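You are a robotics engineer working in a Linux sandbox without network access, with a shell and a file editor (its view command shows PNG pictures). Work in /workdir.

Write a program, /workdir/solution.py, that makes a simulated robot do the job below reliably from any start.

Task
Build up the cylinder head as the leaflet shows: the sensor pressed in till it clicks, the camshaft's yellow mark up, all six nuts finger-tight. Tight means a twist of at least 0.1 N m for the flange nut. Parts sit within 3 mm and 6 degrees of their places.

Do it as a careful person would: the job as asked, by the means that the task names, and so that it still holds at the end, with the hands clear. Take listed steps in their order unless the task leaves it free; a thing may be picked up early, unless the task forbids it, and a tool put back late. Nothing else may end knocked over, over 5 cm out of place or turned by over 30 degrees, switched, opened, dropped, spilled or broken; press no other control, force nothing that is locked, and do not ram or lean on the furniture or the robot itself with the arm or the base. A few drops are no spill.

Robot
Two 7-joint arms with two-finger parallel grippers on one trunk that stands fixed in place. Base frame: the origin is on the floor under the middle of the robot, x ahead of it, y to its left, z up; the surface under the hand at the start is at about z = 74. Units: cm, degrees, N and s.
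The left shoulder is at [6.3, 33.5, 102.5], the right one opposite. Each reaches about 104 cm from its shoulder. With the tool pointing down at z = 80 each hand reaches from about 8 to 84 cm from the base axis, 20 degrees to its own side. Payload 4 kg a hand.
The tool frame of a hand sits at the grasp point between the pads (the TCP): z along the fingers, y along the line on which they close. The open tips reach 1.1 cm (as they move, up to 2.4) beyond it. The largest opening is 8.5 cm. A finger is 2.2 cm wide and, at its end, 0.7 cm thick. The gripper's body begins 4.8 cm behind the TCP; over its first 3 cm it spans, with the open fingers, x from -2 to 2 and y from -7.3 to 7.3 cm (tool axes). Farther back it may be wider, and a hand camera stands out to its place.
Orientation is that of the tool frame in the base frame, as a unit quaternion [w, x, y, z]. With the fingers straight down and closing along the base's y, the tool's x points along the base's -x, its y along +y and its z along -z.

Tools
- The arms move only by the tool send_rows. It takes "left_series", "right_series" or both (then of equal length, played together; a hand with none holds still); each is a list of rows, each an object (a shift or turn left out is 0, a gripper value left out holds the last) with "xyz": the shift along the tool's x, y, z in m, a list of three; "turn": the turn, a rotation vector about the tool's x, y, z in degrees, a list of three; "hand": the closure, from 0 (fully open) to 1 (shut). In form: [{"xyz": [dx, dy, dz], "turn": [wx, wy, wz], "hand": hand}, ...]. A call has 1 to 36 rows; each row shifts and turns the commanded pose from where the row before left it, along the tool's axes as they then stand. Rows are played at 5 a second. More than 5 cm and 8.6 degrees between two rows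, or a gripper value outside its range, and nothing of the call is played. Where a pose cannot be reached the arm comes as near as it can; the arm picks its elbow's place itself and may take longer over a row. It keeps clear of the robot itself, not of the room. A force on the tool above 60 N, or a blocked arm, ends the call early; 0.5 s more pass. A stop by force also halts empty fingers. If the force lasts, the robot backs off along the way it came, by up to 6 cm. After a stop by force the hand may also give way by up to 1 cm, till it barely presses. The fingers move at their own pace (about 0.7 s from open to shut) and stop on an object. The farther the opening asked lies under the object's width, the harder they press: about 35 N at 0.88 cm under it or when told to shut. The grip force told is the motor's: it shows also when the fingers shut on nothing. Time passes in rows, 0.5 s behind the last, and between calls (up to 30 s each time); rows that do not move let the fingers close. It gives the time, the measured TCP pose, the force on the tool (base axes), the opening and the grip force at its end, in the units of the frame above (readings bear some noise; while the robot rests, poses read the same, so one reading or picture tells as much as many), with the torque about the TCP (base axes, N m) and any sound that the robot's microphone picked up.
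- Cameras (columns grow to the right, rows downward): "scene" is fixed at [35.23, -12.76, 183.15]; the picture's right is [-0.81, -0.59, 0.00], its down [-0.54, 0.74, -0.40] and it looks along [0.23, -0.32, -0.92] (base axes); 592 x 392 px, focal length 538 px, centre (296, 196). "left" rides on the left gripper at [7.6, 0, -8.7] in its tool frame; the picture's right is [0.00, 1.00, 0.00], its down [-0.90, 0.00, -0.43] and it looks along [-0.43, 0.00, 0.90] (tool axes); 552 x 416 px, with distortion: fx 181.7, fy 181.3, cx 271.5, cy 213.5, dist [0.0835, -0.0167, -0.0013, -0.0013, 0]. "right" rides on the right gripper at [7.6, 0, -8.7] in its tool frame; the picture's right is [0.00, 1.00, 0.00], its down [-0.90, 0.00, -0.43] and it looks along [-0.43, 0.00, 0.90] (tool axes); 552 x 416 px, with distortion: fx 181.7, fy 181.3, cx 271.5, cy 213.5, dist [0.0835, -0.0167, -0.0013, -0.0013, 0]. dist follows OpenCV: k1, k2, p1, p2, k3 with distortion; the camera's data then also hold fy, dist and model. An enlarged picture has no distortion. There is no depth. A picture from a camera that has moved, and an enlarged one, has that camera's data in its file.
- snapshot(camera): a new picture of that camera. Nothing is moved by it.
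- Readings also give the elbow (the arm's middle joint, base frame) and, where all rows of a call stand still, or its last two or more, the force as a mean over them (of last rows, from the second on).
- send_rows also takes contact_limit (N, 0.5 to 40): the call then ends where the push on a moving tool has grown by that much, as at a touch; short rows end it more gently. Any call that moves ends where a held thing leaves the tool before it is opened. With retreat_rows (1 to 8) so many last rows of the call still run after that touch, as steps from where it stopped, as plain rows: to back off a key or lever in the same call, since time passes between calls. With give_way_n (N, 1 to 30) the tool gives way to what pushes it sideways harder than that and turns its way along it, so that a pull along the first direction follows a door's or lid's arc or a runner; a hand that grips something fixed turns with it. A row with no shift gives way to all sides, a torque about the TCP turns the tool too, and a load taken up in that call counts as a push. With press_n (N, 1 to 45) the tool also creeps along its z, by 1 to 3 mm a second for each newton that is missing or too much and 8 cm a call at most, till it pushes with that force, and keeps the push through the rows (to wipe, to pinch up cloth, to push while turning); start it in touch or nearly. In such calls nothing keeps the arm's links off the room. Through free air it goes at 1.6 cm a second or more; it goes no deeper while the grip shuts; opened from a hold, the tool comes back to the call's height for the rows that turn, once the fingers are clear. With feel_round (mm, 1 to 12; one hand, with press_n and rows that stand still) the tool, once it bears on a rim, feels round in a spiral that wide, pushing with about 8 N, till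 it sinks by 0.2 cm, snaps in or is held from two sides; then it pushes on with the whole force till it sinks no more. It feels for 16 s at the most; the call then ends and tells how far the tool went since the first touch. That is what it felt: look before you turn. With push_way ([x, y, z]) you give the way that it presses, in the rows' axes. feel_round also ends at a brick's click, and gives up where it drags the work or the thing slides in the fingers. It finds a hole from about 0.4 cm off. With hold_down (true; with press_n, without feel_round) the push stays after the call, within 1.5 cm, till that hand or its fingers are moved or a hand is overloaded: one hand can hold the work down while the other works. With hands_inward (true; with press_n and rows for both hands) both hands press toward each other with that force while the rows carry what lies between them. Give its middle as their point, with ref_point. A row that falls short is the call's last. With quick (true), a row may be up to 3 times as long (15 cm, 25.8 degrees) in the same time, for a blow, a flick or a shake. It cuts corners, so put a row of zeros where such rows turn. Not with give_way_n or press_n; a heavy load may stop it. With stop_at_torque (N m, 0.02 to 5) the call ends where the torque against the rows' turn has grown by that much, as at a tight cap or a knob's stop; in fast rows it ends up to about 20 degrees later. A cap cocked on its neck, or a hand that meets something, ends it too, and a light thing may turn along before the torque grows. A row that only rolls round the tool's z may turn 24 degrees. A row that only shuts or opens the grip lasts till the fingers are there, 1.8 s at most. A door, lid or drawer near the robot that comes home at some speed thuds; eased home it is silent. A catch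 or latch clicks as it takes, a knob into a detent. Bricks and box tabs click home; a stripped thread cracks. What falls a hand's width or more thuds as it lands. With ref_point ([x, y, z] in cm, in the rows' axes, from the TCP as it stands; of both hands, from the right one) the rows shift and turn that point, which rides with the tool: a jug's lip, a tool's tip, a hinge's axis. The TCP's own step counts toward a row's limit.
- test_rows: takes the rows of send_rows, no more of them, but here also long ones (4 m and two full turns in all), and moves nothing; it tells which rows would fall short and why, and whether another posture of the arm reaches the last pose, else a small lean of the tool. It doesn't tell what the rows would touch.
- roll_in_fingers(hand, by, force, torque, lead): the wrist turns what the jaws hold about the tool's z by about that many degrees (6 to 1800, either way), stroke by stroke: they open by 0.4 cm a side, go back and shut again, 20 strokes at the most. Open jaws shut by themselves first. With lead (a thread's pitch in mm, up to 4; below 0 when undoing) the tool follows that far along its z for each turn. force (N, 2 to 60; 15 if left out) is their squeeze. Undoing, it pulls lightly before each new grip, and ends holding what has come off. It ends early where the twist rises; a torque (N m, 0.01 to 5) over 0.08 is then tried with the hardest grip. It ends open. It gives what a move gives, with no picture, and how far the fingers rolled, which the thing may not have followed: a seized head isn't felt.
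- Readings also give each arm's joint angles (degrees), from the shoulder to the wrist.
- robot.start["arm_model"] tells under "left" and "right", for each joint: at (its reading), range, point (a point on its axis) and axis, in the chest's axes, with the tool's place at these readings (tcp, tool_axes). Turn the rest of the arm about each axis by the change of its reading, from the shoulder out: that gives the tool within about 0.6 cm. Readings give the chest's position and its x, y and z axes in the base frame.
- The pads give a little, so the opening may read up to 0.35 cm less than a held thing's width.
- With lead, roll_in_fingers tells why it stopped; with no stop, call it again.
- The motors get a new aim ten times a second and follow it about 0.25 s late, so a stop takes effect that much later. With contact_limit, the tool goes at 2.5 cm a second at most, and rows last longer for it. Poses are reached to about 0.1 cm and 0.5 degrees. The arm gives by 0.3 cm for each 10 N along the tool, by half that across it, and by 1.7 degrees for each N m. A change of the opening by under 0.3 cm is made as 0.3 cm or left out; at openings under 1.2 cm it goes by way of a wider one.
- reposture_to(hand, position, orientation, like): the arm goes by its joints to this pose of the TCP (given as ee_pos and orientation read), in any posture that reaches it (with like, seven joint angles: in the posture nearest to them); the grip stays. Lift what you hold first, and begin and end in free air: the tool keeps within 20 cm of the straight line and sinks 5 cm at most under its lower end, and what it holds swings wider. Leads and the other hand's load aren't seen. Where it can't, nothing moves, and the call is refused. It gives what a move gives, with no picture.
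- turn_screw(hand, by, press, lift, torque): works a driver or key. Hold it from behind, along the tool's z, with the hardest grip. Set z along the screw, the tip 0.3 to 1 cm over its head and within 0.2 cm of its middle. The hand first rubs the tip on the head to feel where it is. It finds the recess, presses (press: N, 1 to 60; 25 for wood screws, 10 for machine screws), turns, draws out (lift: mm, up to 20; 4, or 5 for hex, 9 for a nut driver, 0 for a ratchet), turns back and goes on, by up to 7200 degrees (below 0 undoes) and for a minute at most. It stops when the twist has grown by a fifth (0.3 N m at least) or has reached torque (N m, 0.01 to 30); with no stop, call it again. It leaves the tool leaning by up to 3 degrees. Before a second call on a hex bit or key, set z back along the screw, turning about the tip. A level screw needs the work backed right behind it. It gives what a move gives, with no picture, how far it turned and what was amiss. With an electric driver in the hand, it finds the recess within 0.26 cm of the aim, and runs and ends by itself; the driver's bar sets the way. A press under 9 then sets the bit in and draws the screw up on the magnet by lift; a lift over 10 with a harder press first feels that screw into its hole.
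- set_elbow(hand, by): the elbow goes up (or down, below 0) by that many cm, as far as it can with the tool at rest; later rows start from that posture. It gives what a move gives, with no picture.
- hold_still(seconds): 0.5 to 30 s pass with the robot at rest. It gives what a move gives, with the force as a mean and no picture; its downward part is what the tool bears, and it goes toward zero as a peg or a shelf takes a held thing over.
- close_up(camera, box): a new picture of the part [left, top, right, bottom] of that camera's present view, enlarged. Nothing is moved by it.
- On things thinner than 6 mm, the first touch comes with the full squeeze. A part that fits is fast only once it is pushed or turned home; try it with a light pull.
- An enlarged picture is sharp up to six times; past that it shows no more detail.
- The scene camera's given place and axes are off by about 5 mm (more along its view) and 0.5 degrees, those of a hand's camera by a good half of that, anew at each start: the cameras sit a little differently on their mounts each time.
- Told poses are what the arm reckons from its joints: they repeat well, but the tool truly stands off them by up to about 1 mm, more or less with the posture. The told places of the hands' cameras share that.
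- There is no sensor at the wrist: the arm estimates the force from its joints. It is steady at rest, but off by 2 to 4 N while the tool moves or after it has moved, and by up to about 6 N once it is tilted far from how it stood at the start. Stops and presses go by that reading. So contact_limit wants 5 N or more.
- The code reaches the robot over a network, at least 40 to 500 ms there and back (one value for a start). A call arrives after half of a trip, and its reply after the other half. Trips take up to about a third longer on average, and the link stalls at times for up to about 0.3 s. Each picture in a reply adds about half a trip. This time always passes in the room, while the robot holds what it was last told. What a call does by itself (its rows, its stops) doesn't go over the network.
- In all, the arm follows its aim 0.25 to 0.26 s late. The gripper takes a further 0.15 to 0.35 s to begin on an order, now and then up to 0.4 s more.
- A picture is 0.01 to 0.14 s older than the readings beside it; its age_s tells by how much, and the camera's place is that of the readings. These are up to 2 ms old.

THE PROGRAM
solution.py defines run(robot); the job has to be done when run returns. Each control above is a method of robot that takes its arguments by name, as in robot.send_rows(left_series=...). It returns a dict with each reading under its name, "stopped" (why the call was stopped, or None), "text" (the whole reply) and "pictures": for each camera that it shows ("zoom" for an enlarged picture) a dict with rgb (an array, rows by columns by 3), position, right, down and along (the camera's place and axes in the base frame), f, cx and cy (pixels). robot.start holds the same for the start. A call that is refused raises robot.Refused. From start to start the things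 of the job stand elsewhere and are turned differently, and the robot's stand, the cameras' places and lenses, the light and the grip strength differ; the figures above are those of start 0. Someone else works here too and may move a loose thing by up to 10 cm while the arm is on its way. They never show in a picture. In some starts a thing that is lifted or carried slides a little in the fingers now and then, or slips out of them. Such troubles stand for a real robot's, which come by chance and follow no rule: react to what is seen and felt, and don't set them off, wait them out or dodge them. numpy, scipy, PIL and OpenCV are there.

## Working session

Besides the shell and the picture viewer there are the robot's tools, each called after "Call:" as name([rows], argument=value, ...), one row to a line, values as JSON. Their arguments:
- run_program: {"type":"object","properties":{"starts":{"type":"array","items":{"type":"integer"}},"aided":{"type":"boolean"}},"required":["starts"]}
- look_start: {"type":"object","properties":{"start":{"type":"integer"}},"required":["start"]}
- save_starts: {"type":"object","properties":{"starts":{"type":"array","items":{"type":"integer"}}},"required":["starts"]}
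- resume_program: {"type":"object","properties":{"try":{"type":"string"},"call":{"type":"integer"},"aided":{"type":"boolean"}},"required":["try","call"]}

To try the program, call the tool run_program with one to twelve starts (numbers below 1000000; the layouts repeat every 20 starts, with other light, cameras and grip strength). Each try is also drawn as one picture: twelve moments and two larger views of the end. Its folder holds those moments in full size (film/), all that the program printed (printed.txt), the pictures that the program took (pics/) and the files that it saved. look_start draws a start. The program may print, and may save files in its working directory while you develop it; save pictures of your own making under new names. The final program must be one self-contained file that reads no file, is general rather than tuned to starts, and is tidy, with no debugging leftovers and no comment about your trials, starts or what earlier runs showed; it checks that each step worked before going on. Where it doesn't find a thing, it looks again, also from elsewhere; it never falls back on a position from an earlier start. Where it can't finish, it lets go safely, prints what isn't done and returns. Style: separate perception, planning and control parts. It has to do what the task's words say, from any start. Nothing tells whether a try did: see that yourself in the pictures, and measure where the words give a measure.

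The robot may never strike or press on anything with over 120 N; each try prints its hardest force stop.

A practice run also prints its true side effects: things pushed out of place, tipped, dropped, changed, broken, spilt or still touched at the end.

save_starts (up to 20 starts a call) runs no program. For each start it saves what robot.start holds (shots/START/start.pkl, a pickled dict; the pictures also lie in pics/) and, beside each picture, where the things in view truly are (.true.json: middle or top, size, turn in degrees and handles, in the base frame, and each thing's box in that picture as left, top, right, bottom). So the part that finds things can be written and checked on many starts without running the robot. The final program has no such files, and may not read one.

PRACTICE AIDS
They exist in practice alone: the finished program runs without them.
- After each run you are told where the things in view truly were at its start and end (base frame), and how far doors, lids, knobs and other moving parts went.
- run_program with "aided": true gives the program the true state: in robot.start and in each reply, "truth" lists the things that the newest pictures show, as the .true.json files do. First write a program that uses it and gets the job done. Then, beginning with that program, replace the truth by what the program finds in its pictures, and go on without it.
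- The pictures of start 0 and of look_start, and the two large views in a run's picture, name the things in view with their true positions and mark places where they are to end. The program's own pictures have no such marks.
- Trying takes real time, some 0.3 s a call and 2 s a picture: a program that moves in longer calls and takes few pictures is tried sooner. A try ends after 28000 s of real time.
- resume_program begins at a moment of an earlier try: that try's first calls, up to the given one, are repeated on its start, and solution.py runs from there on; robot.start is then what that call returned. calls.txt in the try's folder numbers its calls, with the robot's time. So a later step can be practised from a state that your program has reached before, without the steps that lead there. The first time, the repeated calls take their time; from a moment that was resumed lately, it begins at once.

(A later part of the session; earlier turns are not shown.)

```bash
cd /workdir && ls && wc -l src/*.py
```

```text
__pycache__
a1.py
a10.py
a11.py
a12.py
a13.py
a14.py
a15.py
a16.py
a17.py
a18.py
a19.py
a2.py
a20.py
a3.py
a4.py
a5.py
a6.py
a7.py
a8.py
a9.py
b1.py
b2.py
b3.py
b4.py
both.sh
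build.sh
bund.pkl
bund.py
c1.py
c10.py
c11.py
c12.py
c2.py
c3.py
c4.py
c5.py
c6.py
c7.py
c8.py
c9.py
dev0.py
dv.py
ed.py
exp_arm.py
fing.pkl
fitdev.py
fitfing.py
fithead.py
fithead2.py
fitparts.py
fp2.py
gmm.py
grid.py
head_p.pkl
heads.pkl
heads20.pkl
hook.py
lab.py
leaf.py
lib.py
mkscenes.py
mont.py
pfit.py
pics
rp.py
rp2.py
runs
scenes
seg.sh
shots
solution.py
src
src_v1
src_v2
src_v3
src_v4
src_v5
start0
stub.py
survey_only.py
t1.py
t2.py
t3.py
t4.py
t5.py
tr.py
tri.py
v
   102 src/00_geometry.py
   426 src/10_models.py
    90 src/15_kinds.py
   328 src/20_pictures.py
   317 src/25_scene.py
    54 src/27_checks.py
   114 src/30_reach.py
   333 src/33_holds.py
    65 src/35_routes.py
   135 src/40_arm.py
   455 src/50_job.py
  2419 total
```

```bash
cd /workdir && cat src/50_job.py
```

```text
# ======================================================================================
# Control: looking round, and handling the parts
# ======================================================================================

NUT_TRAVEL = 0.7            # from where a nut rests on its thread down to the cap
THREAD_LEAD = 1.25          # mm
NUT_TORQUE = 0.2            # N m
PATIENCE = 16               # how many transfers and mishaps may pass before a further seat is filled
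MOST_VAIN_SEARCHES = 8
SEARCH_PLACES = ((0, 2), (-34, 2), (36, 2), (-17, 14), (17, 14), (-17, -9), (17, -9), (0, 16), (0, -11),
                 (-34, 20), (36, 20), (-52, 0), (54, 0))      # in the head's frame


class Fitter:
    """The two arms at the bench. One of them works while the other is parked."""

    def __init__(self, robot):
        self.robot = robot
        self.arms = {side: Arm(robot, side) for side in ("left", "right")}
        self.arm, self.scene = self.arms["right"], None
        self.failures, self.vain_searches = [], 0

    def planner(self):
        return Planner(self.scene, {side: arm.bare_reach for side, arm in self.arms.items()}, self.failures)

    def travel(self, goal, opening=None):
        """Takes the working arm to the goal; by way of its parking place, if it has wound itself up."""
        self.arm.raise_elbow()
        if self.arm.winding > 85:
            self.park()
        self.cross(goal, opening)

    def cross(self, goal, opening):
        """Takes the working arm over all that is known to the goal."""
        arm, load = self.arm, self.arm.load
        pace = (3.0, 5.0) if load and load.kind is CAMSHAFT else ()
        for _ in range(3):
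            if self.scene is None:
                legs = [[arm.reach.leaned_in(pose) for pose in arm.reach.swing(arm.pose, goal, arm.twist)]]
            else:
                skin = np.vstack([GRIPPER_SKIN, *([load.skin[::3]] if load else [])])
                legs = route(arm.reach, self.scene.relief(), skin, arm.pose, goal, arm.twist)
            stop = arm.follow([pose for leg in legs for pose in paced(leg, *pace)], opening)
            if stop or arm.load is not load:
                raise Trouble(stop or f"the {load.kind.name} has slipped out")
            distance, angle = gap_between(arm.pose, legs[-1][-1])
            if distance < 0.6 and angle < 2.5:
                return
            arm.raise_elbow()
        raise Trouble("the arm did not get where it was sent")

    def park(self):
        arm = self.arm
        if gap_between(arm.pose, arm.reach.parking())[0] > 2:
            self.cross(arm.reach.parking(), None if arm.load else FULL_OPENING)
        if arm.winding > 30:
            arm.unwind()

    def use(self, side):
        if side != self.arm.side:
            self.park()
            self.arm = self.arms[side]
        return self.arm

    # --- Looking

    def overlook(self, target, height):
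        """Brings a camera high over the target."""
        side = min(self.arms, key=lambda side: self.arms[side].reach.viewpoint(target, height)[1] + (side != self.arm.side))
        self.travel(self.use(side).reach.viewpoint(target, height)[0], FULL_OPENING)
        self.arm.calibrate()

    def first_views(self):
        """Views in which to look for the head."""
        for pictures in (self.robot.snapshot(camera="scene")["pictures"], self.robot.start["pictures"]):
            yield View(pictures["scene"], camera_pose(pictures["scene"]))
        for bearing in (0, -40, 40, -70, 70):
            target = carry(turn(Z, bearing), (62, 0, BENCH_HEIGHT))
            self.overlook(target, 48)
            yield self.arm.view(target, 4)

    def survey(self):
        """Finds the head, first roughly and then from close by."""
        for self.arm in self.arms.values():
            self.park()
            self.arm.calibrate()
        for first in self.first_views():
            rough = find_head(first)
            if rough:
                self.scene, top = scene_from(first, rough), carry(rough.pose, 8 * Z)
                self.overlook(carry(rough.pose, 2 * Y), 38)
                view = self.arm.view(top, 14)
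                for leeway in (1.5, 0.7, 0.2):
                    fit = head_near(view, self.scene, top, leeway)
                    self.scene.head = Thing(HEAD, levelled(fit.pose))
                if fit.support > GOOD_SUPPORT:
                    first.pose = self.scene.head.pose @ inverse(rough.pose) @ first.pose
                    self.scene = scene_from(first, self.scene.head)
                    return
        raise Trouble("the cylinder head is nowhere to be seen")

    def sweep(self, place):
        """Looks over the bench round that place for the large things. It gives close views of all else."""
        scene, place, closer = self.scene, np.r_[place[:2], self.scene.level], []
        self.overlook(place, 36)
        wide = self.arm.view(place, 7)
        scene.note_bench(wide)
        scene.observe(wide, WOODEN_KINDS)
        scene.lay_ground()
        scene.observe(wide, (CAMSHAFT,))
        spots = [patch.mean(0) for patch in scene.unexplained(wide, 0.5) if np.ptp(patch, axis=0).max() < 14]
        spots = [spot for spot in spots if np.linalg.norm(spot - place) < 30]
        while spots:
            group = [spot for spot in spots if np.linalg.norm(spot - spots[0]) < 13]
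            view = self.arm.view((np.min(group, 0) + np.max(group, 0)) / 2, 15)
            closer.append(view)
            spots = [spot for spot in spots[1:] if not view.holds(view.project(spot), 3.5 * view.scale(spot))]
        return wide, closer

    def search(self, seats, *first):
        """Looks over the bench, from ever new places, till it knows of a part for each of the seats."""
        scene, wides, pending = self.scene, [], []
        scene.loose = [thing for thing in scene.loose if thing.support > FAIR_SUPPORT]
        aside = 7 * turn(Z, 137 * self.vain_searches)[:2, 0] * (self.vain_searches > 0)
        places = [*first, *carry(scene.head.pose, lifted(SEARCH_PLACES + aside, 0, 2))]
        for place in places:
            wide, closer = self.sweep(place)
            wides, pending = wides + [wide], pending + closer
            if len(wides) == len(places) or all(map(scene.one, (CAMSHAFT, *WOODEN_KINDS))):
                while pending:
                    scene.observe(pending.pop(0), SMALL_KINDS)
                if not scene.lacks(seats):
                    return wides
        self.vain_searches += 1
        return wides

    def look_at(self, thing, near, shunned=()):
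        """A close view of the thing, by the working arm if it can have one."""
        for side in sorted(self.arms, key=lambda side: side != self.arm.side):
            pose = lookout(self.arms[side].reach, self.scene, thing, near, shunned)
            if pose is not None:
                self.use(side)
                self.travel(pose, FULL_OPENING)
                return self.arm.view(thing.middle, min(28, 160 / thing.kind.radius))
        raise Trouble(f"there is no view of the {thing.kind.name}")

    # --- Taking and putting

    def choose(self, seats):
        """The next transfer, planned on a fresh look at its part. A part that lies badly is pushed free first."""
        scene, kind, seen, searched = self.scene, seats[0].kind, [], False
        for _ in range(16):
            planner = self.planner()
            fresh, stale = ([thing for thing in scene.candidates(kind) if (thing in seen) == was_seen]
                            for was_seen in (True, False))
            transfer = planner.next_transfer(fresh, seats, self.arm.side)
            if transfer and transfer.cost < MOST_COST:
                return transfer
            if stale:
                likely = planner.next_transfer(stale, seats, self.arm.side)
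                thing, near = (likely.thing, likely.pick) if likely else (stale[0], self.arm.pose)
                place = thing.middle
                self.use(likely.side if likely else self.arm.side)
                scene.observe(self.look_at(thing, near), SMALL_KINDS if kind in SMALL_KINDS else (kind,), thing)
                seen += [thing for thing in scene.loose if np.linalg.norm(thing.middle - place) < 3]
            elif scene.lacks(seats) and not searched:
                searched = self.search(seats, self.arm.pose[:3, 3])
            elif way := next(filter(None, map(planner.haul if kind is CAMSHAFT else planner.shove, fresh)), None):
                (self.haul if kind is CAMSHAFT else self.shove)(way)
                seen = []
            elif transfer:
                return transfer
            else:
                break
        raise Trouble(f"there is no way to take the {kind.name}" if fresh else f"no further {kind.name} is to be seen")

    def shove(self, shove):
        """Pushes a part along with the shut fingers."""
        arm = self.use(shove.side)
        self.failures.append(shove.start)
        self.travel(moved(shove.start, HOVER * Z), 0.0)
        arm.feel(shove.start)
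        if gap_between(arm.pose, shove.start)[0] < 0.3:
            arm.feel(moved(shove.start, shove.push), stride=0.3)
            shove.thing.pose = moved(shove.thing.pose, (arm.pose - shove.start)[:3, 3] * [1, 1, 0] - 0.4 * unit(shove.push))
            arm.move(moved(arm.pose, -0.3 * unit(shove.push)))
        arm.move(moved(arm.pose, HOVER * Z))

    def grasp(self, transfer):
        """Grips the part, after a last look from just above it. It gives the part's pose in the tool's frame."""
        arm, thing = self.use(transfer.side), transfer.thing
        hold, back = inverse(transfer.pick) @ thing.pose, way_in(transfer.pick)
        self.failures.append(transfer.pick)
        self.travel(moved(transfer.pick, 2 * back + Z), self.planner().widest_opening(transfer))
        pose = lying_pose(arm.view(carry(transfer.pick, 2 * Z), 35), self.scene, thing)
        if pose is None:
            raise Trouble(f"the {thing.kind.name} is not where it was")
        pick = pose @ inverse(hold)
        arm.feel(moved(pick, 2 * back), moved(pick, 0.6 * back))
        arm.feel(pick)
        if gap_between(arm.pose, pick)[0] > 0.3:
            raise Trouble(f"the fingers met something on their way to the {thing.kind.name}")
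        arm.grip(0)
        if not -0.4 < arm.opening - transfer.width < 0.25:
            raise Trouble(f"the fingers did not close on the {thing.kind.name}")
        return nudge(step_between(arm.pose, pick) * [1, 0, 1, 0, 1, 0]) @ hold

    def take(self, transfer):
        hold, arm, thing = self.grasp(transfer), self.arm, transfer.thing
        arm.load = Thing(thing.kind, hold)
        self.scene.loose.remove(thing)
        if arm.move(moved(arm.pose, HOVER * Z)) or not arm.load:
            raise Trouble(f"the {thing.kind.name} did not come up")
        self.failures.pop()

    def haul(self, transfer):
        """Slides a part over the bench, with the end that is held just off it."""
        hold, arm = self.grasp(transfer), self.arm
        arm.follow(paced([arm.pose, *(moved(pose, 0.5 * Z) for pose in (arm.pose, transfer.goal @ inverse(hold)))], 0.5, 1.5))
        transfer.thing.pose = arm.pose @ hold
        self.let_go(transfer.thing.kind.play)

    def lower(self, place, goal):
        """Lowers the held part to its goal. It tells whether the part got near enough to be let go."""
        arm, hold = self.arm, self.arm.load.pose

        def height():
            return (arm.pose @ hold)[2, 3] - place.pose[2, 3]

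        tool, rise = goal @ inverse(hold), goal[2, 3] - place.pose[2, 3]
        arm.feel(moved(tool, (place.entry + 0.4 - rise) * Z))
        arm.feel(moved(tool, -0.2 * Z * (rise < 0.1)), stride=0.3)
        if height() > place.drop + 0.28 and place.entry and place.kind not in (FOLLOWER, CAMSHAFT):
            arm.push_down(10, feel_round=3)
        return height() < place.drop + 0.28

    def put(self, place, goal, seats):
        """Brings the held part to its goal and lets it go. If it slides in the fingers, it may go elsewhere."""
        arm, scene = self.arm, self.scene
        for _ in range(5):
            above = place.entry + 1.2 - (goal[2, 3] - place.pose[2, 3])
            self.travel(moved(goal, above * Z) @ inverse(arm.load.pose))
            view = arm.view(carry(arm.pose, arm.load.middle), min(45, 170 / place.kind.radius))
            arm.load, has_slid = held_pose(view, arm.pose, arm.load)
            if not has_slid:
                if place in seats:
                    arm.correct(view, view_error(view, scene, goal[:3, 3], arm.load.body.at(arm.pose)))
                self.failures.append(goal @ inverse(arm.load.pose))
                if self.lower(place, goal):
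                    self.failures.pop()
                    break
                if not arm.load or arm.move(moved(arm.pose, 1.5 * Z)) or not arm.load:
                    raise Trouble(f"the {place.kind.name} has slipped out")
            place, goal = self.place_for_load(seats)
        else:
            raise Trouble(f"the {place.kind.name} does not go into its place")
        self.let_go(place.kind.play)
        place.thing = Thing(place.kind, moved(goal, (place.pose[2, 3] - goal[2, 3]) * Z))
        (scene.fitted if place in seats else scene.loose).append(place.thing)
        return place

    def place_for_load(self, seats):
        arm = self.arm
        found = self.planner().resting_place(arm.side, arm.load, arm.opening, seats)
        if found is None:
            raise Trouble(f"there is no place to set the {arm.load.kind.name} down")
        return found

    def let_go(self, play):
        arm = self.arm
        arm.load = None
        arm.grip(arm.opening + play)
        backed = moved(arm.pose, 2 * way_in(arm.pose))
        arm.move(backed, moved(backed, 2 * Z))

    def back_off(self):
        """Takes the tool up and away from whatever went wrong."""
        arm = self.arm
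        arm.send([{}] * 4)
        if arm.load:
            arm.move(moved(arm.pose, HOVER * Z))
        else:
            self.let_go(1.0 if arm.read("gripper_force") > 5 else 0.0)

    # --- Making sure of a fitted part

    def inspect(self, seat):
        """How much too high the part stands in its seat. One that sits askew counts as loose again."""
        thing, eyes = seat.thing, []
        for _ in range(3):
            view = self.look_at(thing, self.arm.pose, eyes)
            self.arm.correct(view, view_error(view, self.scene, thing.middle))
            seen = seated_pose(view, self.scene, thing)
            eyes.append(view.eye)
            off = step_between(thing.pose, seen.pose)
            askew = np.linalg.norm(off[:2]) > 0.22 or np.linalg.norm(off[3:5 if thing.kind.turns > 2 else 6]) > 4
            if seen.support > 0.55 and not askew:
                thing.pose = thing.pose @ turn(Z, off[5] * (thing.kind is NUT))
                return off[2]
            if seen.support > 0.55 and len(eyes) > 1:
                self.scene.loose.append(seen)
                break
        self.scene.fitted.remove(thing)
        seat.thing = None
        raise Trouble(f"the {thing.kind.name} does not sit in its place")

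    def come_down_on(self, thing, height, width, yaws):
        """Brings the fingertips straight down to that height on the thing, or till they touch."""
        found = self.planner().upright_tool(thing, height, width, yaws)
        if found is None:
            raise Trouble(f"the {thing.kind.name} cannot be reached from above")
        arm, tool = self.use(found[0]), found[1]
        self.travel(moved(tool, 2.5 * Z), 2 * width)
        arm.feel(moved(tool, 0.6 * Z))
        arm.feel(tool, stride=0.3)
        return arm

    def press(self, thing):
        """Presses the thing down with the shut fingers, harder and harder. It tells whether it clicked."""
        arm = self.come_down_on(thing, thing.kind.body.points[:, 2].max(), 0.0, range(0, 360, 15))
        arm.sounds.clear()
        for force in (20, 32, 45):
            if not arm.sounds:
                arm.push_down(force)
        arm.move(moved(arm.pose, HOVER * Z))
        return bool(arm.sounds)

    def screw_down(self, nut, bottom):
        """Turns the nut down to that height with the fingers. It tells whether the twist came to what is asked."""
        arm = self.come_down_on(nut, 0.35, 1.3, heading(nut.pose[:3, 0]) + np.arange(0, 360, 60))
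        stop = None
        while not stop and carry(arm.pose, fingertip(1.3) * Z)[2] > bottom + 0.2:
            stop = arm.roll(900, THREAD_LEAD, NUT_TORQUE)
        arm.move(moved(arm.pose, HOVER * Z))
        nut.pose = moved(nut.pose, (bottom - nut.pose[2, 3]) * Z)
        return bool(stop) and "torque" in stop

    def secure(self, seat):
        """Checks a part that has been put in, and presses or screws it home where it has to be."""
        thing, proud = seat.thing, self.inspect(seat)
        for _ in range(3):
            if thing.kind is NUT:
                thing.pose = moved(thing.pose, max(proud, 0) * Z)
                tight = self.screw_down(thing, seat.pose[2, 3] - NUT_TRAVEL)
                proud = self.inspect(seat)
                seat.fast = tight and proud < 0.25
            elif thing.kind is SENSOR:
                clicked = self.press(thing)
                seat.fast = self.inspect(seat) < (0.3 if clicked else 0.12)
            elif proud < 0.25:
                return
            else:
                self.press(thing)
                proud = self.inspect(seat)
            if seat.fast:
                return
        raise Trouble(f"the {thing.kind.name} does not go home")

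    # --- The job

    def build(self, steps):
        """Fills the seats step by step. After a mishap it takes stock and goes on."""
        seats = [seat for step in steps for seat in step]
        for wide in self.search(seats):
            self.scene.note_clutter(wide)
        self.scene.lay_ground()
        doubtful, scene_of_mishap, most_filled, patience = [], None, 0, PATIENCE
        while True:
            empty = next(filter(None, ([seat for seat in step if not seat.thing] for step in steps)), [])
            doubtful = [seat for seat in doubtful if seat.thing]
            filled = sum(bool(seat.thing) for seat in seats)
            if filled > most_filled and not doubtful:
                most_filled, patience = filled, PATIENCE
            try:
                if self.arm.load:
                    self.put(*self.place_for_load([]), [])
                elif scene_of_mishap is not None:
                    self.search(seats, scene_of_mishap)
                    scene_of_mishap = None
                elif doubtful:
                    self.secure(doubtful[0])
                    doubtful.pop(0)
                elif not empty:
                    return
                elif patience <= 0:
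                    raise Trouble(f"the {empty[0].kind.name} gets no nearer to its place")
                else:
                    patience -= 1
                    transfer = self.choose(empty)
                    self.take(transfer)
                    place = self.put(transfer.seat, transfer.goal, empty)
                    if place in empty:
                        doubtful = [place] + [seat for seat in exposed(steps) if len(empty) == 1 and seat is not place]
            except Trouble:
                patience -= 1
                scene_of_mishap, doubtful = self.arm.pose[:3, 3], exposed(steps)
                self.back_off()
                if patience <= 0 or self.vain_searches > MOST_VAIN_SEARCHES:
                    raise

    def stand_clear(self):
        """Sets down what is still held, and parks the working arm."""
        for action in (lambda: self.arm.load and self.put(*self.place_for_load([]), []), self.park):
            try:
                action()
            except Trouble:
                self.back_off()


def exposed(steps):
    """The filled seats whose parts could still be knocked out, and put back."""
    covers = {ADJUSTER: FOLLOWER, FOLLOWER: CAMSHAFT, CAMSHAFT: CAP, CAP: NUT}
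    filled = [seat for step in steps for seat in step if seat.thing]
    return [seat for seat in filled if not seat.fast and all(other.kind is not covers.get(seat.kind) for other in filled)]


def scene_from(view, head):
    scene = Scene(head)
    scene.note_bench(view, doubt=2)
    leaflet = find_leaflet(view, head)
    scene.fixtures += [leaflet] if leaflet else []
    scene.lay_ground()
    return scene


def levelled(pose):
    return moved(turn(Z, heading(pose[:3, 0])), (*pose[:2, 3], BENCH_HEIGHT))


def seats_in(head):
    """The seats in the order of the leaflet's steps."""
    def seat(kind, place, drop, entry):
        return Seat(kind, head @ shift(*place), drop, entry)

    return ([seat(ADJUSTER, (x, BORE_Y, 5.0), 1.2, 2.2) for x in VALVE_X],
            [seat(FOLLOWER, (x, 0, 8.2), 0, 0.5) for x in VALVE_X],
            [seat(SENSOR, (*BOSS, BOSS_TOP), 0.7, 1.65)],
            [seat(CAMSHAFT, (0, 0, CAM_AXIS), 0, 4.5)],
            [seat(CAP, (x, 0, CAM_AXIS), 1.5, 2.95) for x in TOWER_X],
            [seat(NUT, (x, y, 13.8), 0, 0.45) for x in TOWER_X for y in both(STUD_Y)])


def run(robot):
    fitter, steps = Fitter(robot), seats_in(np.eye(4))
    try:
        fitter.survey()
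        steps = seats_in(fitter.scene.head.pose)
        fitter.build(steps)
    except Trouble as trouble:
        undone = [seat.kind.name for step in steps for seat in step
                  if not seat.thing or (seat.kind in (SENSOR, NUT) and not seat.fast)]
        print(f"Giving up: {trouble}. Not done:", ", ".join(f"{undone.count(name)} x {name}" for name in dict.fromkeys(undone)))
    fitter.stand_clear()
```

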